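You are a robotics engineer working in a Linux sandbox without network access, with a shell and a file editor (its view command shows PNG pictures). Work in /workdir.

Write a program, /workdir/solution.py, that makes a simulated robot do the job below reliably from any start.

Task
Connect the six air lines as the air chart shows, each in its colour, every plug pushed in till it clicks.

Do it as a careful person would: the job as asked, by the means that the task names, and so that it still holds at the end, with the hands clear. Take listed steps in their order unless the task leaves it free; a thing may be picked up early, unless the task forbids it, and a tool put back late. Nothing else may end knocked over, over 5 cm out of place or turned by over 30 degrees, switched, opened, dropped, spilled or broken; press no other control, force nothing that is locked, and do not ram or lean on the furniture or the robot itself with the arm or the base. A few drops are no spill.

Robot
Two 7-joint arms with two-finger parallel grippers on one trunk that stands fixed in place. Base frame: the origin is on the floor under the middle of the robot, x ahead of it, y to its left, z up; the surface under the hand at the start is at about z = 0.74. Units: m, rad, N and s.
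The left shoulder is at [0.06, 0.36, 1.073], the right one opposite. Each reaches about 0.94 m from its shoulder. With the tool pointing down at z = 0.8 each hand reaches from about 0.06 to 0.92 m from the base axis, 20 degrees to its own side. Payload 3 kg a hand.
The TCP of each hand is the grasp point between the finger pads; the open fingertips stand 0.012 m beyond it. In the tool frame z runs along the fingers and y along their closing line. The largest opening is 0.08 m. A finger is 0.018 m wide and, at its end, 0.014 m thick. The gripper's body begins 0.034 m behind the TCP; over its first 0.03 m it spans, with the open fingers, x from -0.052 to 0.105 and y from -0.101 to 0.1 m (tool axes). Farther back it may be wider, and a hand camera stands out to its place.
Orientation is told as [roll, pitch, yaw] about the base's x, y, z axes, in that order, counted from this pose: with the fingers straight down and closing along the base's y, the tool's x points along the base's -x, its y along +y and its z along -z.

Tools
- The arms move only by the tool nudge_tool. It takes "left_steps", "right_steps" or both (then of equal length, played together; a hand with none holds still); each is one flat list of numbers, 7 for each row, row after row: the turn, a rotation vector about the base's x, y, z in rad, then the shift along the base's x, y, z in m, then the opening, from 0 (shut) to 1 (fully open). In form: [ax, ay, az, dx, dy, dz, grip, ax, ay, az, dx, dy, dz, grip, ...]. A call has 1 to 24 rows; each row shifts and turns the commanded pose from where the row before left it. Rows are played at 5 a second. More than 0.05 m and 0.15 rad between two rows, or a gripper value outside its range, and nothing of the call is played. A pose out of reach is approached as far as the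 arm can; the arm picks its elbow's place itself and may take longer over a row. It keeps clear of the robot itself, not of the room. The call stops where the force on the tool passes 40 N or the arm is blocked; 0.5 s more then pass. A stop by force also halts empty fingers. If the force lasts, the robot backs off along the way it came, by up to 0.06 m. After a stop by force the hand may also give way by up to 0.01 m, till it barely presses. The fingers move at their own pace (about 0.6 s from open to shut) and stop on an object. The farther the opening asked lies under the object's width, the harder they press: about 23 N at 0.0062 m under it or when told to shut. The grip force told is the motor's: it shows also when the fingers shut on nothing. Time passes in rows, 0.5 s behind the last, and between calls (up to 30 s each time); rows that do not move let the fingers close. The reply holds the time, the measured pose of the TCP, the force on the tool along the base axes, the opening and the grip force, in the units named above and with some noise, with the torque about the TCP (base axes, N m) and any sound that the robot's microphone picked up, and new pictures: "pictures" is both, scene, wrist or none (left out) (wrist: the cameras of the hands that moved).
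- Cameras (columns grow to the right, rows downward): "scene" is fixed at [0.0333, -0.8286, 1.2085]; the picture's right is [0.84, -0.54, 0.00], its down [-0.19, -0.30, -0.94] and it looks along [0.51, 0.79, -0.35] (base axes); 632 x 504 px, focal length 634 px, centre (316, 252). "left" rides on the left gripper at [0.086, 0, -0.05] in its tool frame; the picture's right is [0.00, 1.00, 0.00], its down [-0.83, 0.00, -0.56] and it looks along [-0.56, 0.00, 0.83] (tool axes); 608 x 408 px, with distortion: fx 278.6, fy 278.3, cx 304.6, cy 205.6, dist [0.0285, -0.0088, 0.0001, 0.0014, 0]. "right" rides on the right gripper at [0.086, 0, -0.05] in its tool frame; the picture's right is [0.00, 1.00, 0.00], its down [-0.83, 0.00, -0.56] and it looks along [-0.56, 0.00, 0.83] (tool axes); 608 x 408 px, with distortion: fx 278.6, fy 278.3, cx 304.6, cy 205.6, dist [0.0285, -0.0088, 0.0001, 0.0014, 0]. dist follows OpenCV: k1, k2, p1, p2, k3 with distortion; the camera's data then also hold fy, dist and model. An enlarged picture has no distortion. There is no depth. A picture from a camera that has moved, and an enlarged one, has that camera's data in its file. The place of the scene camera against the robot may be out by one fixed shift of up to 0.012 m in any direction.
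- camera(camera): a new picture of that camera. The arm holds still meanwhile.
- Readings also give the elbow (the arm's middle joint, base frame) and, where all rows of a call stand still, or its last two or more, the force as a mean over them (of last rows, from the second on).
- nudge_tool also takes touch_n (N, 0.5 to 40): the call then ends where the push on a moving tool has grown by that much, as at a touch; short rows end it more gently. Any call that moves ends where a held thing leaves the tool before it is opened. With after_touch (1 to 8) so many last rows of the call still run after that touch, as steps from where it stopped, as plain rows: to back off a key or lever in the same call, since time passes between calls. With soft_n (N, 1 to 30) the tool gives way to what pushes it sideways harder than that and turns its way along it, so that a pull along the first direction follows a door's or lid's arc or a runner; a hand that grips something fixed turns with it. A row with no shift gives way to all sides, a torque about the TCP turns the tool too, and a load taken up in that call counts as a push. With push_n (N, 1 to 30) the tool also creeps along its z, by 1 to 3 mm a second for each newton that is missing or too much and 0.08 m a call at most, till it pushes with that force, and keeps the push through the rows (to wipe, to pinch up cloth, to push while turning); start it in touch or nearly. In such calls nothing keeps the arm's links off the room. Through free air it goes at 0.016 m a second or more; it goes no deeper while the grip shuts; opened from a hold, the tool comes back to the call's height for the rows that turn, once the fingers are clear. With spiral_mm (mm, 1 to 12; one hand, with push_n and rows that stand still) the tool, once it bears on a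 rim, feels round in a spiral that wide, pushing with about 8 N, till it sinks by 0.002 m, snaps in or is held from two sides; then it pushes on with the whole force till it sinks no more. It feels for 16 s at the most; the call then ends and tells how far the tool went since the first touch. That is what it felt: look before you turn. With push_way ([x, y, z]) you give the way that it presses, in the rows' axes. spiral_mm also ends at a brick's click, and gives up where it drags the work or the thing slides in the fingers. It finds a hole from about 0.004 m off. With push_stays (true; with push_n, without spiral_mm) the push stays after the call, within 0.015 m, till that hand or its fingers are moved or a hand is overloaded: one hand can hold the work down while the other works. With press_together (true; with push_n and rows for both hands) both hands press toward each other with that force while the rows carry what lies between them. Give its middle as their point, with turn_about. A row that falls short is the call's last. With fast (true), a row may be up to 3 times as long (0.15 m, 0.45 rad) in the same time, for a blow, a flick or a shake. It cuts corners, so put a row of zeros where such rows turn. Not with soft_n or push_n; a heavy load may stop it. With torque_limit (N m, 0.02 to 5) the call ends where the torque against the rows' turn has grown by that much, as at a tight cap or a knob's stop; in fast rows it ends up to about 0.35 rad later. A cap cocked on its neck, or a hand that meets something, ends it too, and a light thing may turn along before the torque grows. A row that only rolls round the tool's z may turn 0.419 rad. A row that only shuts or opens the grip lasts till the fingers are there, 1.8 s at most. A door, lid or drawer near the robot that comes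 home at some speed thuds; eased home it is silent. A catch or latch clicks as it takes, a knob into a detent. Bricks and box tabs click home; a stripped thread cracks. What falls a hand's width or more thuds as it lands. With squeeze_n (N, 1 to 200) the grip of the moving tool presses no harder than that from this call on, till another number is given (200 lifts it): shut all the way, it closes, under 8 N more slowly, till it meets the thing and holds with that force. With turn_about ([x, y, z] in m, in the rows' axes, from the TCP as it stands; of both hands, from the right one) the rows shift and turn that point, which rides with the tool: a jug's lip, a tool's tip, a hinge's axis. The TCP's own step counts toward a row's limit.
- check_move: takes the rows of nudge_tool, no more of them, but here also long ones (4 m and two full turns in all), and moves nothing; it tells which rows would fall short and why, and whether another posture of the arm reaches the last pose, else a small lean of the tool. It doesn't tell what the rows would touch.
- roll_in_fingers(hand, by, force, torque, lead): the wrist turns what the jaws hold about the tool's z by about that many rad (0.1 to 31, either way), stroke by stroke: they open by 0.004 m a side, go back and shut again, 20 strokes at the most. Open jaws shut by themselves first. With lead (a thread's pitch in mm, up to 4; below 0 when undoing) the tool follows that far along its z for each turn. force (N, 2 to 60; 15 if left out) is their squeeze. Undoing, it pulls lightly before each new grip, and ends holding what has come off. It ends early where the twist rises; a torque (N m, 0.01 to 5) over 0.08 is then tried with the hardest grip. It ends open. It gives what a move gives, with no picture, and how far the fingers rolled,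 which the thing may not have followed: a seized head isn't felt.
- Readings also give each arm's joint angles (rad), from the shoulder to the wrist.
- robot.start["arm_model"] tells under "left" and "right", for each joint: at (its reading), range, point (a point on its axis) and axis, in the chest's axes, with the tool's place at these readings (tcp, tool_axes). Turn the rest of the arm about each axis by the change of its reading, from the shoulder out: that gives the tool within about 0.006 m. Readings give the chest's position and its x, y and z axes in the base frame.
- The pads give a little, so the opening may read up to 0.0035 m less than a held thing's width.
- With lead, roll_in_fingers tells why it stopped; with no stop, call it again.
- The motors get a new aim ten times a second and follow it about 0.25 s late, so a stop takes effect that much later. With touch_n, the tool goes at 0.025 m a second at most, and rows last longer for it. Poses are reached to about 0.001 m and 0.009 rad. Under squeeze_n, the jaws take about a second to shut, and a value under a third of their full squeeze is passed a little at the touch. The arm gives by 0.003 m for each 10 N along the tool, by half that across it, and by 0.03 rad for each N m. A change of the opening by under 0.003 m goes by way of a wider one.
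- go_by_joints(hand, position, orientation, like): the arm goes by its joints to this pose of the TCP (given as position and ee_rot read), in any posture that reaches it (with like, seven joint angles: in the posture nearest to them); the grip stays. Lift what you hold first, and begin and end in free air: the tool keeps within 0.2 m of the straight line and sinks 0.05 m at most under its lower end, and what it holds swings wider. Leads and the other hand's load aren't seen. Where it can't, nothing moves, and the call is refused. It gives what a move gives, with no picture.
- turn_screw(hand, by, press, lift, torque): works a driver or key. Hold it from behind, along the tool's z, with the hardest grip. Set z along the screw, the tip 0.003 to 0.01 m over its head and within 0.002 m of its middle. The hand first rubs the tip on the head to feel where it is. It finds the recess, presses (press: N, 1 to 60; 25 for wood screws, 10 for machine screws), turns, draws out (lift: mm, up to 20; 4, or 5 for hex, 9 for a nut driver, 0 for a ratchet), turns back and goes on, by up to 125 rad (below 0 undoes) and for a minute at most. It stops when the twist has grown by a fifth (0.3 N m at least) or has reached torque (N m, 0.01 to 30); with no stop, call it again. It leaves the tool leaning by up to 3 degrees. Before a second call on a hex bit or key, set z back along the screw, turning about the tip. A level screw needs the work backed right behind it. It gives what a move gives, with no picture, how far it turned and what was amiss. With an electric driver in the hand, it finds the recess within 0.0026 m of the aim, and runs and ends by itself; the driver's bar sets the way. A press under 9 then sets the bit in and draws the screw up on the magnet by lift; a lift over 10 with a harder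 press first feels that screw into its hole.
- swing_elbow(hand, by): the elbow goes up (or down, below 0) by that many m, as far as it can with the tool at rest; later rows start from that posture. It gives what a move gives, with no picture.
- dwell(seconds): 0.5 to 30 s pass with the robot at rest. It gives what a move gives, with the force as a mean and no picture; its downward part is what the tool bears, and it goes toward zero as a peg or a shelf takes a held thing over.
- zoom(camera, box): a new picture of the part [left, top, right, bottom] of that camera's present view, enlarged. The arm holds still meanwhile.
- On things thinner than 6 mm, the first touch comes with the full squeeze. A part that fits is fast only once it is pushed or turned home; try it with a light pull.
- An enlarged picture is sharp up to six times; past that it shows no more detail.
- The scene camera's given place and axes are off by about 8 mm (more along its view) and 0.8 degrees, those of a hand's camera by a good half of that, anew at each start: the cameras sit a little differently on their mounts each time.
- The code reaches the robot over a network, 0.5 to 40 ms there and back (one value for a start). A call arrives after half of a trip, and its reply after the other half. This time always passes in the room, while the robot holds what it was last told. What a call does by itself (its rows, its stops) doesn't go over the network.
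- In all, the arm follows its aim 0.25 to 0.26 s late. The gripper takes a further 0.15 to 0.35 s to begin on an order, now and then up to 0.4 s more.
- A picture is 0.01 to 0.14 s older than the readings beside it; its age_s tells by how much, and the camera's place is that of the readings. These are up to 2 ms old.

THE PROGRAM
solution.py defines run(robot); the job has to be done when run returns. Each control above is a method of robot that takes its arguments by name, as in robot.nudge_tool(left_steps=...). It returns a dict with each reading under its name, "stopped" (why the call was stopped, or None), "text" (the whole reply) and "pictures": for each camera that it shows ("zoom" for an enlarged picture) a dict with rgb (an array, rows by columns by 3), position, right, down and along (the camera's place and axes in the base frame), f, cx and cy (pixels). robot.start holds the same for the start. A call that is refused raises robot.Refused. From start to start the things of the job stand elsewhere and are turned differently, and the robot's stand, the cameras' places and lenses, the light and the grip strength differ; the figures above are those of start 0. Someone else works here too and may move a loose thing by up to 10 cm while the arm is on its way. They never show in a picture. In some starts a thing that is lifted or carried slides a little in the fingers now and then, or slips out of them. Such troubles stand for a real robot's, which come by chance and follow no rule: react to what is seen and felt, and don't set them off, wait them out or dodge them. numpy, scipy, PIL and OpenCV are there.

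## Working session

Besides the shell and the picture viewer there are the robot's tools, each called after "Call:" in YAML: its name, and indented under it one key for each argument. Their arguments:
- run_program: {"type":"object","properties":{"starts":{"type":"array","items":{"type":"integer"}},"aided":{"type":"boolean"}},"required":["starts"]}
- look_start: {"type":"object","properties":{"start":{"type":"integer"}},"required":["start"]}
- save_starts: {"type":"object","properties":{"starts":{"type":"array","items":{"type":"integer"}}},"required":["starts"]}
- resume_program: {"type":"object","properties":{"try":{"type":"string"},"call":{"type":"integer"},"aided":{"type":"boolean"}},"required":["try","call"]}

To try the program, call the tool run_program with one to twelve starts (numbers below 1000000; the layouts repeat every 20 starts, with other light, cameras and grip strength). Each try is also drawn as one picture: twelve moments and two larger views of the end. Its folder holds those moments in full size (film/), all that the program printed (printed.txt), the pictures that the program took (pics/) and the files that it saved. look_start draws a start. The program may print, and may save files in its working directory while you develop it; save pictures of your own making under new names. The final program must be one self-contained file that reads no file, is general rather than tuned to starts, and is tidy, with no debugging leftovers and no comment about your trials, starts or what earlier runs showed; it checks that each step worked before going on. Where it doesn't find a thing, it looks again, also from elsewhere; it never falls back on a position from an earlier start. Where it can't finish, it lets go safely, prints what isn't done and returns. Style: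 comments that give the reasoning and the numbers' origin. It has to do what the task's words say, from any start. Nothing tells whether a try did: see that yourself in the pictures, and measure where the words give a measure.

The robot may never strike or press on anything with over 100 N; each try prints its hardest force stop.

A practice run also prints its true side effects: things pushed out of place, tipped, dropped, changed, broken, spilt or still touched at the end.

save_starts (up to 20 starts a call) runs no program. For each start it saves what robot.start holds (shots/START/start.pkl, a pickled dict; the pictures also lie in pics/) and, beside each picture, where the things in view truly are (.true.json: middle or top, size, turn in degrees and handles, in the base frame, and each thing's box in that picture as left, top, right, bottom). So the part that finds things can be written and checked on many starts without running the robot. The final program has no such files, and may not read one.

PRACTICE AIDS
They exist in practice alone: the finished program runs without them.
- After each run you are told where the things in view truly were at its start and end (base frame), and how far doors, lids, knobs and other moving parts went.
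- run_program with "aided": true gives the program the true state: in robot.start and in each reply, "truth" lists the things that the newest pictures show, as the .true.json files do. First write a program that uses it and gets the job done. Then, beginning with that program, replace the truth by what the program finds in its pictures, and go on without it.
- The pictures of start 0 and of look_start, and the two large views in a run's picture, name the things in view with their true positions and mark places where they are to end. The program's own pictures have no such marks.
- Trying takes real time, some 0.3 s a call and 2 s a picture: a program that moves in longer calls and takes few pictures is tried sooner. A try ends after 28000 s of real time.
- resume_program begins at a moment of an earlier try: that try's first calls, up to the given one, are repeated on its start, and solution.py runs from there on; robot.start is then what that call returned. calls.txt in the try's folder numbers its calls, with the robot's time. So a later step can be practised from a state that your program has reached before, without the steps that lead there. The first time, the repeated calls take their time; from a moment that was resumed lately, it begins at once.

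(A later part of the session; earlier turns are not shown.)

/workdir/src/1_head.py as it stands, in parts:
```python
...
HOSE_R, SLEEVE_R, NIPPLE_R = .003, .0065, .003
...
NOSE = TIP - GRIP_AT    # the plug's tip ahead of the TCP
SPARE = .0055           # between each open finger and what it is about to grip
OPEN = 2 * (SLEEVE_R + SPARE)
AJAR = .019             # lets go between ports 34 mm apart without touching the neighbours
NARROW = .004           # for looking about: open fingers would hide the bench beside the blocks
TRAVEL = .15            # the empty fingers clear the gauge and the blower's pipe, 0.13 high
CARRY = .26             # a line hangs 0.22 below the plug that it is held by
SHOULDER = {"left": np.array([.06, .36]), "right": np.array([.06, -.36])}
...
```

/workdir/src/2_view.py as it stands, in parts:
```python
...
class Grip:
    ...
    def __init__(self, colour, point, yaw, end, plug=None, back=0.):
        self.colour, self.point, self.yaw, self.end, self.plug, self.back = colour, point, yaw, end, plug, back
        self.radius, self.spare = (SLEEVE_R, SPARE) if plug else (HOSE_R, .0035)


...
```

```bash
cd /workdir; cat src/4_job.py
```

```text
# ---------------------------------------------------------------- the job

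LANE = -.07         # lines are carried here, so that one that slips lands on the bench
LOW = SLEEVE_R + GRIP_DEPTH
RAISED = LOW + .008         # a grip above this is on something that doesn't lie on the bench
ROOMY, BLOCKED = 10, 150        # mm2 of other things under the fingers
MOST_STEPS, MOST_MISHAPS = 30, 12       # for one line, which takes 2 steps, and 1 for each line in its way


def ports_of(row):
    """The two ports of a chart row, the left one first."""
    return sorted((row[0], row[2]), key=lambda port: -PORT_Y[port])


def work_zone(row):
    """The stretch of the bench (from y, to y) that a line takes up while it is being connected."""
    y = PORT_Y[ports_of(row)[0]]
    return y - .195, y + .035


def in_zone(points, zone):
    return ((points[..., 1] > zone[0]) & (points[..., 1] < zone[1]) & (points[..., 0] < .01)).any(-1)


class Job:
    def __init__(self, robot):
        self.arms = Arms(robot)
        self.left, self.right = self.hands = self.arms.hands
        self.filled = {}            # port: colour of the plug latched in it
        self.tried = []             # grips taken in vain since a plug last went in or a line was laid aside
        self.spots = {colour: [] for colour in TINTS}       # where lines have been laid aside
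        self.refuge = None          # where the line in the hand is laid down if a step fails

    def hand_for(self, row):
        return self.left if PORT_Y[row[0]] > 0 else self.right

    def other(self, hand):
        return self.right if hand is self.left else self.left

    def done(self, row):
        return row[0] in self.filled and row[2] in self.filled

    # ---- survey

    def survey(self):
        """Find the port row, then calibrate each hand's camera on its own ports."""
        for x, y, z in ((.56, 0, .36), (.48, -.06, .38), (.64, .06, .34), (.52, 0, .40)):
            for hand in self.hands:
                hand.calibration, hand.opening = np.r_[0, 0, BENCH_TOP, np.zeros(7)], NARROW
            views = self.arms.views_from({h: [h.rise(.3), (x, y - .04 + .3 * h.outward, z, 0, .35, 0)]
                                          for h in self.hands}, within=np.inf)
            row = find_row(views)
            if row is None:
                continue
            for hand, view in zip(self.hands, views):
                hand.calibration[[0, 1, 3]] = row
                bench = grid(np.arange(-.2, -.02, .01), np.arange(-.55, .55, .01), [0.])
                hand.bench_tint = np.nanmedian(chroma(view.colours(bench)).reshape(-1, 2), 0)
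            # Turning the hand about all three axes is what shows the camera's shift on its seat.
            # Close to the robot the wrist is almost straight, and a full tilt would flip it over.
            tilt = np.clip((row[0] - .40) / .28, .35, 1)
            # A view that an arm doesn't quite reach serves as well: its picture comes with its true pose.
            shots = [self.arms.views_from({h: [aimed_at(np.array([0, .22 * h.outward, PORT_Z]), distance,
                                                        (tilt * roll, tilt * pitch, yaw))]
                                           for h in self.hands}, within=np.inf)
                     for distance, roll, pitch, yaw in ((.25, 0, -.1, 0), (.17, 0, -.55, 0), (.2, .35, -.3, .5),
                                                        (.2, -.35, -.35, .45), (.2, -.35, -.3, -.5),
                                                        (.2, .35, -.35, -.45))]
            for hand in self.hands:
                hand.unwind()
            if all(calibrate(hand, own) for hand, own in zip(self.hands, zip(*shots))):
                return
        raise Stuck("the ports were not found")

    def look(self, first=0):
        """The whole bench from 0.4 above; from up to two other places as well, if not all plugs show."""
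        scenes = []
        # The fingers shut only high up: a hose that lay between them would be locked in behind the pads.
        self.arms.move({hand: [hand.rise(CARRY)] for hand in self.hands}, within=.1)
        for hand in self.hands:
            hand.opening = NARROW
        for x, y, z in np.roll([(-.09, .28, .32), (-.10, .21, .35), (-.11, .36, .33)], -first, axis=0):
            paths = {h: [(x, y * h.outward, z, 0, .38, 0)] for h in self.hands}
            scenes.append(Scene(self.arms.views_from(paths, within=.1), self.filled))
            if scenes[-1].plugs_shown == len(PORT_Y):
                break
        scene = max(scenes, key=lambda scene: scene.plugs_shown)
        self.filled = scene.filled
        return scene

    # ---- taking hold

    def crowding(self, scene, hand, grip):
        """How hard a grip is to take: the area (mm2) of other things where the fingers go."""
        yaw = hand.yaw_for(grip)
        if yaw is None or not hand.reaches(grip.point):
            return np.inf
        inner = grip.radius + grip.spare
        # A connected hose stands off the bench; between the fingers it would be caught behind the pads.
        raised = [scene.shown_at(np.r_[p, HOSE_R], PORT_Z - .005) for line in scene.lines
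                  if not line.loose and line.colour != grip.colour for p in line.course[::3]
                  if np.linalg.norm(p - grip.point[:2]) < .06]
        if raised and (np.abs(turned(raised - grip.point[:2], -yaw)) < [.013, inner + .009]).all(1).any():
            return np.inf
        cells = 0
        for colour, shown in scene.maps.items():
            # On the map the thing itself is shifted by its height and blurred by a few mm.
            centre, gap = (scene.shown_at(grip.point), .0045) if colour == grip.colour else (grip.point[:2], .001)
            across = np.arange(grip.radius + gap, inner + .0151, scene.CELL)
            fingers = grid(np.arange(-.0095, .0096, scene.CELL), np.r_[across, -across])
            cells += np.sum(shown[scene.cell(centre + turned(fingers, yaw))] > .5)
        tried = sum(np.linalg.norm(grip.point - g.point) < .012 for g in self.tried)
        return cells * (1000 * scene.CELL) ** 2 + BLOCKED * tried

    def best_grip(self, scene, hands, grips):
        """The hand and grip with the most room; if there is little to choose, the first hand and a sleeve."""
        choices = [(hand, grip) for hand in hands for grip in grips]
        costs = [self.crowding(scene, hand, grip) + (0 if grip.plug else ROOMY + 100 * grip.back)
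                 + 3 * ROOMY * hands.index(hand) for hand, grip in choices]
        if min(costs, default=np.inf) == np.inf:
            raise Mishap("a line shows no place where it can be gripped")
        return choices[np.argmin(costs)]

    def take(self, hand, guess):
        """Look closely at a grip and close the fingers on it. Returns the grip as it lay."""
        self.tried.append(guess)
        yaw, over = hand.yaw_for(guess), guess.point
        hand.opening = opening = 2 * (guess.radius + guess.spare)
        # Two views 60 mm apart give the height, in case the line rests on something.
        aside = min((over + sign * .06 * heading(yaw + np.pi / 2) for sign in (1, -1)),
                    key=lambda p: p[0] - 10 * hand.reaches(p))
        self.arms.move({hand: [upright(aside, yaw, TRAVEL + .03)],
                        self.other(hand): [upright((-.12, -.47 * hand.outward, .33))]})
        views = [hand.view_from(upright(aside, yaw, .11)),
                 hand.view_from(upright(over, yaw, .11), upright(over, yaw, .085))]
        grip = (locate_sleeve if guess.plug else locate_hose)(views, guess)
        if grip is None or np.linalg.norm(grip.point[:2] - over[:2]) > .02:
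            raise Mishap(f"the {guess.colour} line is not where it was seen")
        # A plug that doesn't lie level is gripped at its slant, so that it is level once the hand is upright.
        pitch = -np.clip(grip.plug.rise, -.25, .25) if grip.plug and abs(grip.plug.rise) > .045 else 0.
        yaw = hand.yaw_for(grip, leeway=.002 - BLOCK_TOP * max(pitch, 0))
        if yaw is None:
            raise Mishap(f"the hand has no room at the {grip.colour} line")
        x, y, _ = grip.point + GRIP_DEPTH * pitch * heading(yaw)
        z = max(grip.point[2] + GRIP_DEPTH, LOW + .009 * abs(pitch))        # a slanted finger's corner is lower
        hand.go((x, y, max(z + .016, .06), 0, pitch, yaw), (x, y, z + .016, 0, pitch, yaw), step=.025)
        if hand.go((x, y, z, 0, pitch, yaw), step=.002, touch_n=8 if z > RAISED else 4)["stopped"]:
            if hand.pose[2] > z + .0025:
                raise Mishap(f"the hand came down on something beside the {grip.colour} line")
            hand.go(hand.rise(hand.pose[2] + .0015), step=.002)     # so that the closing fingers don't scrape
        # The pads give, so the opening reads about 1 mm under the true width.
        if hand.grip(0)["stopped"] or abs(hand.reading("width") - (2 * grip.radius - .001)) > .002:
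            hand.grip(opening)
            raise Mishap(f"the fingers did not close on the {grip.colour} line alone")
        self.refuge = hand.pose
        return grip

    def take_plug(self, hand, guess):
        """Returns how high the TCP must be for the plug in its fingers to be level with the ports."""
        plug, pose = self.take(hand, guess).plug, hand.pose
        return PORT_Z - Rotation.from_euler("xyz", pose[3:]).inv().apply(plug.centre - pose[:3])[2]

    def tow(self, hand, *poses):
        """Move a held line that could be caught, giving up at a quarter of the pull that a latch takes."""
        if hand.go(*poses, step=.01, touch_n=10)["stopped"]:
            raise Mishap("a line is caught on something")

    def lift_line(self, hand, wary=False):
        """Lift a whole line clear. The hand moves ahead as it rises, so the far plug doesn't drag."""
        pose = hand.pose
        ahead = heading(pose[5]) * (1 if hand.reaches(pose[:3] + .06 * heading(pose[5])) else 0)
        way = [upright(pose[:3] + s * ahead, pose[5], z) for s, z in ((0, .07), (.015, .13), (.06, .22), (.06, CARRY))]
        if wary:
            self.tow(hand, *way)
        else:
            hand.go(*way, step=.02)

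    def carry(self, hand, to):
        pose = hand.pose
        same_end = min(pose[1] * hand.outward, to[1] * hand.outward) > BLOCKS_END + .05
        way = [] if same_end else [upright((LANE, pose[1], CARRY), pose[5]), upright((LANE, to[1], CARRY), to[5])]
        hand.go(*way, to, step=.025, settle=2)

    def set_down(self, hand, pose):
        hand.go(upright(pose, pose[5], .03), step=.02)
        hand.go(upright(pose, pose[5], LOW + .001), step=.002, touch_n=4)
        hand.grip(hand.reading("width") + 2 * SPARE)
        self.withdraw(hand)

    def withdraw(self, hand):
        """Lift the open hand off the lines. A hose caught behind the pads shows as a pull; wider fingers drop it."""
        for opening in (2 * OPEN, .08):
            if not hand.go(hand.rise(CARRY), step=.01, touch_n=6)["stopped"]:
                return
            hand.go(hand.pose - [0, 0, .01, 0, 0, 0], step=.01, touch_n=6)
            hand.grip(opening)

    # ---- moving a line out of the way

    def free_spot(self, scene, line, grip, hand, user, zones):
        """Where to lay a line: the pose of the hand that holds it by that grip.

        The spot is outside the first of the zones. If it can be, it is also clear of other lines,
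        within reach of the hand that will connect the line, outside the later zones, and not one
        that the line had to be moved from before.
        """
        own = np.zeros(scene.xy.shape[:2], bool)
        own[scene.cell(line.course)] = True
        own = ndimage.distance_transform_edt(~own) * scene.CELL < .014
        others = np.any([(m > .5) & ~(own & (c in (line.colour, "yellow"))) for c, m in scene.maps.items()], 0)
        room = ndimage.distance_transform_edt(~ndimage.binary_opening(others, np.ones((2, 2)))) * scene.CELL
        # At rest a line is a U, 0.09 between its plugs and 0.165 from their tips to the bend.
        side = line.side(grip.point, grip.yaw)
        outline = np.array([(u, side * v) for u in np.linspace(-.115, .034, 9) for v in np.linspace(0, .09, 5)]
                           + [(-.132, side * .045)])
        places = grid(np.arange(-.22, .17, .01), np.arange(-.57, .571, .01)).reshape(-1, 2)
        best = (np.inf, None)
        for yaw in (0, np.pi / 2, -np.pi / 2):
            points = places[:, None] + turned(outline, yaw)
            held = places - turned([grip.back, 0], yaw)
            first = places + turned([0, max(side, 0) * .09], yaw)
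            inside = np.minimum(points[..., 0] - BENCH_FRONT, BENCH_SIDE - np.abs(points[..., 1]))
            gap = room[scene.cell(points)].min(1)
            ok = ((inside.min(1) > -.02) & (inside[:, outline[:, 0] > -.05].min(1) > .035)
                  & ~((points[..., 0] > -.01) & (np.abs(points[..., 1]) < BLOCKS_END + .03)).any(1)
                  & (points[..., 0].max(1) < .17) & ~in_zone(points, (zones[0][0] - .025, zones[0][1] + .025))
                  & hand.can_stand(held, yaw) & hand.reaches(held + .07 * heading(yaw)[:2]))
            handy = np.all([user.can_stand(first + slack, yaw) for slack in ([0, 0], [.012, .012], [.012, -.012])], 0)
            cost = (sum(in_zone(points, (a - .02, b + .02)) for a, b in zones[1:]) + .3 * (yaw != 0)
                    + 30 * np.clip(.04 - gap, 0, None) + 10 * (gap < .015) + 5 * ~handy
                    + 15 * np.clip(.01 - inside.min(1), 0, None)
                    + sum(3 * (np.linalg.norm(held - xy, axis=1) < .03) for xy in self.spots[line.colour])
                    + .5 * np.linalg.norm(held - grip.point[:2], axis=1) + np.where(ok, 0, np.inf))
            if cost.min() < best[0]:
                best = (cost.min(), upright((*held[cost.argmin()], 0), yaw))
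        return best[1]

    def move_aside(self, scene, line, user, zones):
        hand, grip = self.best_grip(scene, [user, self.other(user)], line.grips)
        spot = self.free_spot(scene, line, grip, hand, user, zones)
        if spot is None:
            raise Mishap(f"there is no room to lay a {line.colour} line aside")
        self.take(hand, grip)
        self.lift_line(hand, wary=bool(line.under))
        self.lay_line(hand, spot)
        self.spots[line.colour].append(spot[:2])
        self.tried.clear()

    def lay_line(self, hand, spot):
        """The lift in reverse, which leaves the line in its natural U."""
        yaw, ahead = spot[5], heading(spot[5])
        self.carry(hand, upright(spot[:3] + .06 * ahead, yaw, CARRY))
        self.refuge = spot
        hand.go(*(upright(spot[:3] + s * ahead, yaw, z) for s, z in ((.06, .22), (.02, .13), (0, .07))), step=.02)
        self.set_down(hand, spot)

    def draw_back(self, scene, hand, line, anchor, goal):
        """Swing the free end of a line that is in one port away from the blocks, by its hose."""
        side = np.sign(PORT_Y[goal] - PORT_Y[anchor])
        boot = np.array([BOOT_END - NIPPLE_END, PORT_Y[anchor]])
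        target = np.array([-.11, PORT_Y[anchor] + .145 * side, .9 * side])      # the widest U that stays put

        def slack(grip):
            return .9 * (HOSE_LENGTH - grip.back)

        def tethered(pose, radius, z):
            """That pose, drawn in to within the radius of the plug that is in its port."""
            away = pose[:2] - boot
            return upright((*boot + away * min(1, radius / np.linalg.norm(away)), z), pose[5])

        spots = {}
        # A line that runs under another is taken far back, so that it is drawn out and not wound round it.
        for grip in line.grips[len(line.grips) // 2 if line.under else 0:]:
            turn = target[2] - grip.end[2]
            wanted = target[:2] + turned(grip.point[:2] - grip.end[:2], turn)
            for yaw in (grip.yaw, grip.yaw + np.pi) * (not grip.plug):
                options = [tethered(upright(wanted + [ahead, 0], yaw + turn, 0), slack(grip), 0)
                           for ahead in np.arange(0, .04, .005)]        # close to the robot, it has to lie farther out
                spot = next((s for s in options if hand.can_stand(s, s[5])), None)
                if spot is not None and abs(hand.wrapped(spot[5]) - hand.wrapped(yaw)) < 2.5:
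                    spots[Grip(grip.colour, grip.point, yaw, grip.end, back=grip.back)] = spot
        _, grip = self.best_grip(scene, [hand], list(spots))
        self.take(hand, grip)
        pose, spot = hand.pose, spots[grip]
        way = [hand.rise(.055)]
        if pose[2] > RAISED:
            # It is draped over another line. Its plug, which droops by 0.06, is swung out over that one.
            beyond = tethered(spot + [.01, .07 * side, 0, 0, 0, 0], slack(grip), .06)
            way += [tethered(p, .85 * slack(grip), .115) for p in (pose, spot, beyond)] + [beyond]
        self.tow(hand, *way, upright(spot, spot[5], .055))
        self.set_down(hand, spot)
        self.tried = [g for g in self.tried if not g.plug]

    # ---- plugging in

    def insert(self, hand, port, colour, height):
        """Push the held plug in till it clicks, and let go."""
        y, inward = PORT_Y[port], heading(hand.calibration[3]).tolist()
        hand.go(upright((-NOSE - .012, y, height)), step=.02)
        # The joints stick by up to 1 mm when they reverse, so the aim is trimmed while creeping forward.
        for gap in (.007, .004, .002):
            if hand.go(upright((-NOSE - gap, y, height)), step=.002, touch_n=6)["stopped"]:
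                break
        self.arms.heard = ""
        # The seal and the latch take 12 N. The push is aimed past the seat, so that it ends by force.
        for force in (17, 21, 24):
            hand.go(np.r_[-NOSE + .027, hand.pose[1:]], step=.0013, touch_n=force)
            if "snap" not in self.arms.heard and hand.pose[0] < -NOSE + .005:       # on the rim
                self.arms.play({hand: hand.still(4)}, push_n=9, spiral_mm=4, push_way=inward)
            if "snap" in self.arms.heard:
                break
            self.arms.play({hand: hand.still(4)}, soft_n=2)                         # sheds side load
        else:
            # A latch holds over 40 N, the seal alone far less: what stays in under 20 N is latched.
            if not hand.go(np.r_[-NOSE - .015, hand.pose[1:]], step=.0013, touch_n=20)["stopped"]:
                raise Mishap(f"the plug did not latch in port {port}")
        self.filled[port] = colour
        self.tried.clear()
        seated = hand.pose
        hand.grip(AJAR)
        hand.go(upright(seated[:3] - [.004, 0, 0], z=seated[2] + .02), upright(seated[:3] - [.02, 0, 0], z=.11), step=.02)

    def connect_first(self, hand, grip, port):
        """Bring a line to the left one of its ports.

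        The line is laid out sideways, well back from the ports, and then slid forward: its free plug
        lags behind and ends up 0.05 to 0.1 out from the blocks, where the hand has room to take it.
        """
        height, y = self.take_plug(hand, grip), PORT_Y[port]
        self.lift_line(hand)
        self.carry(hand, upright((-.11, y - .06, CARRY)))
        self.refuge = upright((-.09, y, 0))
        hand.go(upright((-.11, y - .06, .21)), upright((-.12, y, .11)), upright((-.12, y, .055)), step=.015, settle=1)
        hand.go(upright((-.06, y, .05)), step=.015)
        self.insert(hand, port, grip.colour, height)

    def connect_second(self, hand, grip, port):
        height = self.take_plug(hand, grip)
        pose, x = hand.pose, -NOSE - .012
        self.tow(hand, upright(pose, pose[5], .05), upright((min(pose[0], x - .02), pose[1], .08)),
                 upright((x - .01, PORT_Y[port], .08)))
        self.insert(hand, port, grip.colour, height)

    # ---- choosing what to do

    def step(self, index, scene, mishaps):
        """Do the next thing that the chart's row of that number needs."""
        row = CHART[index]
        hand, colour, ports = self.hand_for(row), row[1], ports_of(row)
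        loose = [line for line in scene.lines if line.loose]
        # Of two lines of one colour, the left one is for the left ports.
        row_of = {}
        for c in TINTS:
            rows = [i for i, r in enumerate(CHART) if r[1] == c and not self.filled.keys() & ports_of(r)]
            lines = sorted((line for line in loose if line.colour == c), key=lambda line: -len(line.plugs))[:len(rows)]
            row_of.update(zip(sorted(lines, key=lambda line: -line.course[:, 1].mean()), rows))

        def clear_away(line):
            """Move that line aside, or first the one that lies on it."""
            passed = [line]
            while above := [o for o in passed[-1].under if o.loose and o not in passed]:
                passed.append(above[0])
            own = row_of.get(passed[-1], index)
            self.move_aside(scene, passed[-1], self.hand_for(CHART[own]),
                            [work_zone(r) for r in CHART[index:max(own, index + 1)]])

        if self.filled.keys() & ports:
            anchor, goal = ports if ports[0] in self.filled else ports[::-1]
            line = next(line for line in scene.lines if any(p.port == anchor for p in line.plugs))
            grip = next((g for g in line.grips if g.plug), None)
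            near = [o for o in loose if o in line.under
                    or grip and np.linalg.norm(o.course - grip.point[:2], axis=1).min() < .03]
            if near:
                return clear_away(near[0])
            if grip is None and mishaps % 3 < 2:
                raise Mishap(f"the free plug of the {colour} line was not found")
            if grip is None or self.crowding(scene, hand, grip) >= BLOCKED:
                return self.draw_back(scene, hand, line, anchor, goal)
            return self.connect_second(hand, grip, goal)
        line = next((line for line, i in row_of.items() if i == index), None)
        if line is None:
            raise Mishap(f"no loose {colour} line was found")
        in_the_way = [o for o in loose if o is not line and in_zone(o.course, work_zone(row))]
        if in_the_way:
            return clear_away(in_the_way[0])
        grip = line.grips[0]
        if (line.under or line.side(grip.point, grip.yaw) > 0 or self.crowding(scene, hand, grip) > ROOMY
                or abs(hand.yaw_for(grip) - grip.yaw) > .06):
            return clear_away(line)
        return self.connect_first(hand, grip, ports[0])

    def let_go(self, hand, patient):
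        """After a mishap: lay down what the hand still holds, or if that has failed too, lower it where it is."""
        if hand.holding and patient and hand.pose[2] > CARRY - .03:
            self.lay_line(hand, self.refuge)
        elif hand.holding and patient:
            self.tow(hand, hand.rise(.06), upright(self.refuge, self.refuge[5], .06))
            self.set_down(hand, self.refuge)
        elif hand.holding:
            hand.go(upright(hand.pose, hand.pose[5], LOW), step=.005, touch_n=4)
        if hand.opening == 0:
            hand.grip(AJAR)
        if hand.pose[2] < CARRY - .01:
            self.withdraw(hand)
        hand.grip(2 * OPEN)

    def connect_all(self):
        """Look, do one step, and so on. The last look confirms that every plug is still in its port."""
        steps, mishaps = [0] * len(CHART), [0] * len(CHART)
        index = in_a_row = 0        # mishaps since the last look
        while in_a_row < 5:
            try:
                for hand in self.hands if in_a_row else []:
                    self.let_go(hand, patient=in_a_row == 1)
                    hand.unwind()
                scene, in_a_row = self.look(mishaps[index]), 0
                to_do = [i for i, row in enumerate(CHART)
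                         if not self.done(row) and steps[i] < MOST_STEPS and mishaps[i] < MOST_MISHAPS]
                if not to_do:
                    return
                index = to_do[0]
                steps[index] += 1
                self.step(index, scene, mishaps[index])
            except Mishap as mishap:
                print(f"Trying again: {mishap}.")
                mishaps[index] += 1
                in_a_row += 1
        raise Stuck("the arms cannot move as they should")


def run(robot):
    job = Job(robot)
    try:
        job.survey()
        job.connect_all()
    except (Stuck, Mishap) as trouble:
        print(f"Stopped: {trouble}.")
        for hand in job.hands:
            with suppress(Mishap):
                job.let_go(hand, patient=False)
                hand.unwind()
    for row in CHART:
        if not job.done(row):
            print(f"Not done: the {row[1]} line from {row[0]} to {row[2]}.")
    if all(map(job.done, CHART)):
        print("All six lines are connected.")
```

```bash
cd /workdir; cat src/9_dev.py
```

```text
# ======== development wrapper ========
import pickle, traceback, time as _time
_log = open('log.txt', 'w')
_run = run
_T = {}
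_dump = []
DEV = dict(inhand=False, offset=0., drops=0.)
def L(*a):
    print(*[np.round(x, 4) if isinstance(x, (np.ndarray, float)) else x for x in a], file=_log, flush=True)
np.set_printoptions(suppress=True, linewidth=200)
def _truth(h, near, radius):
    """true plugs near a pose, relative to it (mm) in its heading"""
    out = []
    for t in _T.get('truth', []):
        if 'plug' in t['name']:
            c = np.array(t['centre']) - h.calibration[:3]; c[:2] = turned(c[:2], -h.calibration[3]); c -= near[:3]
            if np.linalg.norm(c) < radius:
                c[:2] = turned(c[:2], -near[5])
                out.append((t['name'][0], (c * 1000).round(1).tolist(), round((t['yaw'] + 90 - np.degrees(near[5]) + 180) % 360 - 180), t['tilt'] - 90))
    return out
def _pack(v):
    d = dict(v.data); d['rgb'] = cv2.imencode('.jpg', np.asarray(d['rgb'], np.uint8)[:, :, ::-1], [cv2.IMWRITE_JPEG_QUALITY, 97, cv2.IMWRITE_JPEG_SAMPLING_FACTOR, cv2.IMWRITE_JPEG_SAMPLING_FACTOR_444])[1]
    return dict(data=d, cal=v.hand.calibration.copy(), tint=v.hand.bench_tint, side=v.hand.side)
class _Robot:
    def __init__(s, r): s.r = r; s.start = r.start; s.Refused = r.Refused; s.n = 0; s.job = None
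    def inject(s, kw):
        for h in s.job.hands:
            key = h.side + '_steps'
            if key in kw and h.holding and h.reading('gripper_force') > 5 and kw[key][-1] == 0 and h.pose[2] + sum(kw[key][5::7]) > .045 and h.pose[0] < -.05 or False:
                if s.rng.uniform() < DEV['drops'] and not {'push_n', 'soft_n'} & set(kw):
                    k = s.rng.integers(1, len(kw[key]) // 7 + 1); s.n += 2
                    s.r.nudge_tool(**{key: kw[key][:7 * k]})
                    s.r.nudge_tool(**{key: [0] * 6 + [.25]})
                    r = s.r.nudge_tool(**{key: [0] * 7}); r['stopped'] = 'injected slip'; s.job.arms.readings = r
                    L('   INJECT', s.n, (h.pose * 1000).round(), r.get('heard'))
                    return r
    def __getattr__(s, name):
        def call(**kw):
            s.n += 1
            r = s.inject(kw) if name == 'nudge_tool' and DEV['drops'] else None
            r = r or getattr(s.r, name)(**kw)
            _T['text'] = r['text']
            if 'left_joint angles' in r:
                q = np.array([r['left_joint angles'], r['right_joint angles']]); _T.setdefault('q', []).append(q)
                if name == 'go_by_joints': L('   UNWIND', s.n, kw['hand'], _T['q'][-2].round(1).tolist(), q.round(1).tolist(), r['stopped'])
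            if 'truth' in r and r.get('pictures'): _T['truth'] = r['truth']
            extra = [l.split('the commanded pose')[0].replace('the force on the tool changed by as much as was asked', 'touch').replace('it sank and bears again, or is held from two sides', 'sank').replace('tool went since the first touch', 'went') for l in r['text'].split('\n') if not l.startswith(('left', 'right', 'chest', 'time', 'picture', 'stops so'))]
            if name == 'nudge_tool' and (extra or 'push_n' in kw or 'soft_n' in kw):
                side = 'left' if 'left_steps' in kw else 'right'
                h = getattr(s.job, side); s.job.arms.readings = r
                L('   call', s.n, extra, {k: v for k, v in kw.items() if k.endswith('_n')}, 'F', r[side + '_contact_force'], 'w', r[side + '_width'], (h.pose * 1000).round(1))
            return r
        return call
def _wrap(cls, name, pre=None, post=None):
    f = getattr(cls, name) if cls else globals()[name]
    def g(*a, **k):
        if pre: pre(*a, **k)
        r = f(*a, **k)
        if post: post(r, *a, **k)
        return r
    if cls: setattr(cls, name, g)
    else: globals()[name] = g
def _P(p): return None if p is None else (p.colour[0], (p.centre * 1000).round(1).tolist(), round(float(np.degrees(p.yaw))), round(float(np.degrees(p.rise))), round(float(p.misfit), 3))
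def run(robot):
    rb = _Robot(robot)
    rng = np.random.default_rng(int(abs(sum(robot.start['left_position']) + sum(robot.start['right_contact_force'])) * 1e4))
    rb.rng = rng
    _wrap(Job, '__init__', post=lambda r, j, *a: setattr(rb, 'job', j))
    _wrap(None, 'find_row', post=lambda r, v: (L('row', r and np.array(r)), _dump.append(('row', [_pack(x) for x in v]))))
    _wrap(None, 'calibrate', post=lambda r, h, v: (L('cal', h.side, r, h.calibration), _dump.append(('cal', [_pack(x) for x in v]))))
    def looked(s, j, *a):
        _dump.append(('scene', [_pack(v) for v in s.views], dict(j.filled), rb.n))
        L('LOOK call', rb.n, 't', j.arms.readings['time_s'], 'dump', len(_dump) - 1, 'shown', s.plugs_shown, 'in', len(j.filled), ' | '.join(l.colour[0] + ('' if l.loose else '*') + ''.join('(%d,%d,%d)' % (p.centre[0] * 1000, p.centre[1] * 1000, np.degrees(p.yaw)) for p in l.plugs if not p.port) + ''.join('<' + o.colour[0] for o in l.under) for l in s.lines if not all(p.port for p in l.plugs) or len(l.plugs) < 2))
    _wrap(Job, 'look', post=looked)
    def located(r, v, g):
        r, g = r and r.plug, g.plug
        t = _truth(v[0].hand, upright((r or g).centre, (r or g).yaw), .03)
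        _dump.append(('plug', [_pack(x) for x in v], g.colour, g.pose, t))
        L('  located', _P(r), 'dump', len(_dump) - 1, t)
    _wrap(None, 'locate_sleeve', post=located)
    def inhand(tag, j, h):
        t = ''
        if DEV['inhand']:
            r = rb.camera(camera=h.side); t = _truth(h, h.pose, .04)
            _dump.append(('inhand', [_pack(View(r['pictures'][h.side], h))], h.pose, t, tag))
        L('  ' + tag, 'call', rb.n, h.side, (h.pose * 1000).round(1), 'w', h.reading('width'), t, 'dump', len(_dump) - 1)
    _wrap(Job, 'take', post=lambda r, j, h, *a, **k: inhand('took', j, h))
    _wrap(Job, 'insert', pre=lambda j, h, *a, **k: inhand('insert', j, h))
    _insert = Job.insert
    def insert(j, h, port, colour, height, *a):
        o = DEV['offset'] * rng.uniform(0, 1) * heading(rng.uniform(0, 7))[:2]
        if DEV['offset']: L('  offset', o * 1000)
        y = PORT_Y[port]; PORT_Y[port] = y + o[0]
        try: return _insert(j, h, port, colour, height + o[1], *a)
        finally: PORT_Y[port] = y
    Job.insert = insert
    _wrap(None, 'locate_hose', post=lambda r, v, g: (_dump.append(('hose', [_pack(x) for x in v], g.colour, g.point, g.yaw)), L('  hose', g.colour, g.point, g.yaw, g.back, r and np.r_[r.point, r.yaw], 'dump', len(_dump) - 1)))
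    _wrap(Job, 'draw_back', pre=lambda *a: L('  draw_back'))
    _wrap(Job, 'lay_line', pre=lambda j, h, s: L('  lay', s[[0, 1, 5]]))
    _wrap(Mishap, '__init__', pre=lambda s, m: L('MISHAP call', rb.n, m[:160], '\n      ', _T.get('text', '').replace('\n', ' | ')[:900]))
    if DEV.get('resume'):
        def survey(j):
            for h, (c, t) in zip(j.hands, DEV['resume'][0]):
                h.calibration, h.bench_tint = np.array(c), np.array(t, np.float32)
                h.home = [.2, -.35, 0, 2.3, 0, 1.1, 0]
            j.filled = dict(DEV['resume'][1])
        Job.survey = survey
    if DEV.get('snaps'):
        def snap(tag, j, h):
            if j.drawing:
                d = rb.start['pictures']['scene']; p = h.calibration[:3] + [-.08, .2 * h.outward, .02] - d['position']
                u, v = d['f'] * np.array([p @ d['right'], p @ d['down']]) / (p @ d['along']) + [d['cx'], d['cy']]
                r = rb.zoom(camera='scene', box=[int(u - 100), int(v - 75), int(u + 100), int(v + 75)])
                cv2.imwrite('z%03d_%s.jpg' % (rb.n, tag), r['pictures']['zoom']['rgb'][:, :, ::-1])
        Job.drawing = False
        _wrap(Job, 'draw_back', pre=lambda j, *a: setattr(j, 'drawing', True))
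        _wrap(Job, 'look', pre=lambda j, *a: setattr(j, 'drawing', False))
        _wrap(Job, 'set_down', pre=lambda j, h, *a: snap('towed', j, h))
        def tow(j, hand, *poses):
            for k, p in enumerate(poses):
                _tow(j, hand, p)
                if k in (2, 3, 4): snap('w%d' % k, j, hand)
        _tow = Job.tow; Job.tow = lambda j, h, *p: tow(j, h, *p) if j.drawing and len(p) > 2 else _tow(j, h, *p)
        _wrap(Job, 'withdraw', pre=lambda j, h: snap('open', j, h), post=lambda r, j, h: snap('up', j, h))
    if DEV.get('only'):
        _done = Job.done
        Job.done = lambda j, row: CHART.index(row) not in DEV['only'] or _done(j, row)
    if DEV.get('second'):
        _second, count = Job.connect_second, {}
        def second(j, hand, grip, port):
            count[port] = count.get(port, 0) + 1
            if count[port] > DEV['second'].get(port, 0): return _second(j, hand, grip, port)
            height = j.take_plug(hand, grip)
            pose, x = hand.pose, -NOSE - .012
            way = [upright(pose, pose[5], .05), upright((min(pose[0], x - .02), pose[1], .08)), upright((x - .01, PORT_Y[port], .08)), upright((x, PORT_Y[port], height))]
            u = rng.uniform(DEV.get("u", 1.3), 3); k = int(u)
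            j.tow(hand, *way[:k + 1], way[k] + (u - k) * (way[k + 1] - way[k]))
            L('   INJECT', port, u, (hand.pose * 1000).round())
            hand.grip(.02); hand.grip(0)
            raise Mishap('injected')
        Job.connect_second = second
    t0 = _time.time()
    try:
        _run(rb)
    except Exception:
        L(traceback.format_exc()); print('EXC', traceback.format_exc()[-300:])
    q = np.array(_T['q']); L('joints min', q.min(0).round(1).tolist(), 'max', q.max(0).round(1).tolist())
    L('real', round(_time.time() - t0), 'cpu', round(_time.process_time()))
    pickle.dump(_dump, open('dump.pkl', 'wb'))
```

```bash
cd /workdir; for s in 64 65 67 76; do echo == $s; grep -c INJECT runs/027_start$s/log.txt; grep -E "MISHAP|UNWIND|draw_back|soft_n" runs/027_start$s/log.txt | grep -v injected | cut -c1-200; done
```

```text
== 64
6
   UNWIND 10 right [[-0.1, 0.1, 0.5, 2.3, -0.7, 0.6, 0.5], [-1.7, 0.3, 1.7, 2.5, -0.5, 0.3, 0.9]] [[-0.1, 0.1, 0.5, 2.3, -0.7, 0.6, 0.5], [-0.2, -0.0, 0.2, 2.0, -0.0, 1.1, -0.1]] None
  draw_back
  draw_back
  draw_back
  draw_back
  draw_back
== 65
6
  draw_back
  draw_back
  draw_back
   UNWIND 286 right [[0.1, -0.5, -0.1, 2.6, -0.1, 1.1, 0.0], [-2.0, 0.5, 2.1, 2.6, -0.6, 1.0, 0.5]] [[0.1, -0.5, -0.1, 2.6, -0.1, 1.1, 0.0], [0.2, -0.3, -0.3, 2.3, -0.1, 1.1, -0.1]] None
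  draw_back
  draw_back
  draw_back
  draw_back
   UNWIND 454 right [[0.0, -0.6, -0.0, 2.6, -0.0, 1.1, 0.0], [0.9, -0.7, -1.2, 2.5, -0.7, 1.0, 0.3]] [[0.0, -0.6, -0.0, 2.6, -0.0, 1.1, 0.0], [0.2, -0.3, -0.3, 2.3, -0.1, 1.1, -0.1]] None
== 67
6
   UNWIND 10 right [[-0.1, -0.1, 0.3, 2.5, -0.6, 0.4, 0.3], [-0.7, 0.0, 1.1, 2.4, 0.1, 0.3, 0.6]] [[-0.1, -0.1, 0.3, 2.5, -0.6, 0.4, 0.3], [0.1, -0.0, -0.0, 2.1, 0.0, 1.1, 0.1]] None
  draw_back
  draw_back
  draw_back
  draw_back
  draw_back
== 76
6
  draw_back
  draw_back
  draw_back
   call 347 [] {'soft_n': 2} F [-2.0, -2.6, 1.0] w 0.0121 [-24.9 -85.   41.8  -5.    4.   -6.9]
  draw_back
  draw_back
  draw_back
   UNWIND 523 right [[0.2, -0.7, -0.5, 2.7, -0.3, 1.2, -0.0], [-2.2, 0.6, 2.2, 2.6, -0.6, 1.0, 0.5]] [[0.2, -0.7, -0.5, 2.7, -0.3, 1.2, -0.0], [-0.4, -0.5, 0.4, 2.5, 0.2, 1.1, -0.1]] None
  draw_back
```

```bash
cd /workdir; python - <<'P'
import re
p='src/1_head.py'; s=open(p).read()
s=s.replace("""SPARE = .0055           # between each open finger and what it is about to grip
""","""SPARE = .0055           # between each open finger and the plug that it is about to grip
HOSE_SPARE = .0035      # less for a hose, which has no stiff body for the fingers to jam on
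""")
s=s.replace("""TRAVEL = .15            # the empty fingers clear the gauge and the blower's pipe, 0.13 high
""","""TRAVEL = .18            # the empty fingers clear the gauge and the blower's pipe, 0.13 high
""")
open(p,'w').write(s)
p='src/2_view.py'; s=open(p).read()
s=s.replace("(HOSE_R, .0035)","(HOSE_R, HOSE_SPARE)")
open(p,'w').write(s)
p='src/4_job.py'; s=open(p).read()
s=s.replace("TRAVEL + .03","TRAVEL")
open(p,'w').write(s)
P
grep -n "TRAVEL\|SPARE" src/*.py; ./build.sh ""
```

```text
src/1_head.py:45:SPARE = .0055           # between each open finger and the plug that it is about to grip
src/1_head.py:46:HOSE_SPARE = .0035      # less for a hose, which has no stiff body for the fingers to jam on
src/1_head.py:47:OPEN = 2 * (SLEEVE_R + SPARE)
src/1_head.py:50:TRAVEL = .18            # the empty fingers clear the gauge and the blower's pipe, 0.13 high
src/2_view.py:250:        self.radius, self.spare = (SLEEVE_R, SPARE) if plug else (HOSE_R, HOSE_SPARE)
src/4_job.py:132:        self.arms.move({hand: [upright(aside, yaw, TRAVEL)],
src/4_job.py:187:        hand.grip(hand.reading("width") + 2 * SPARE)
```

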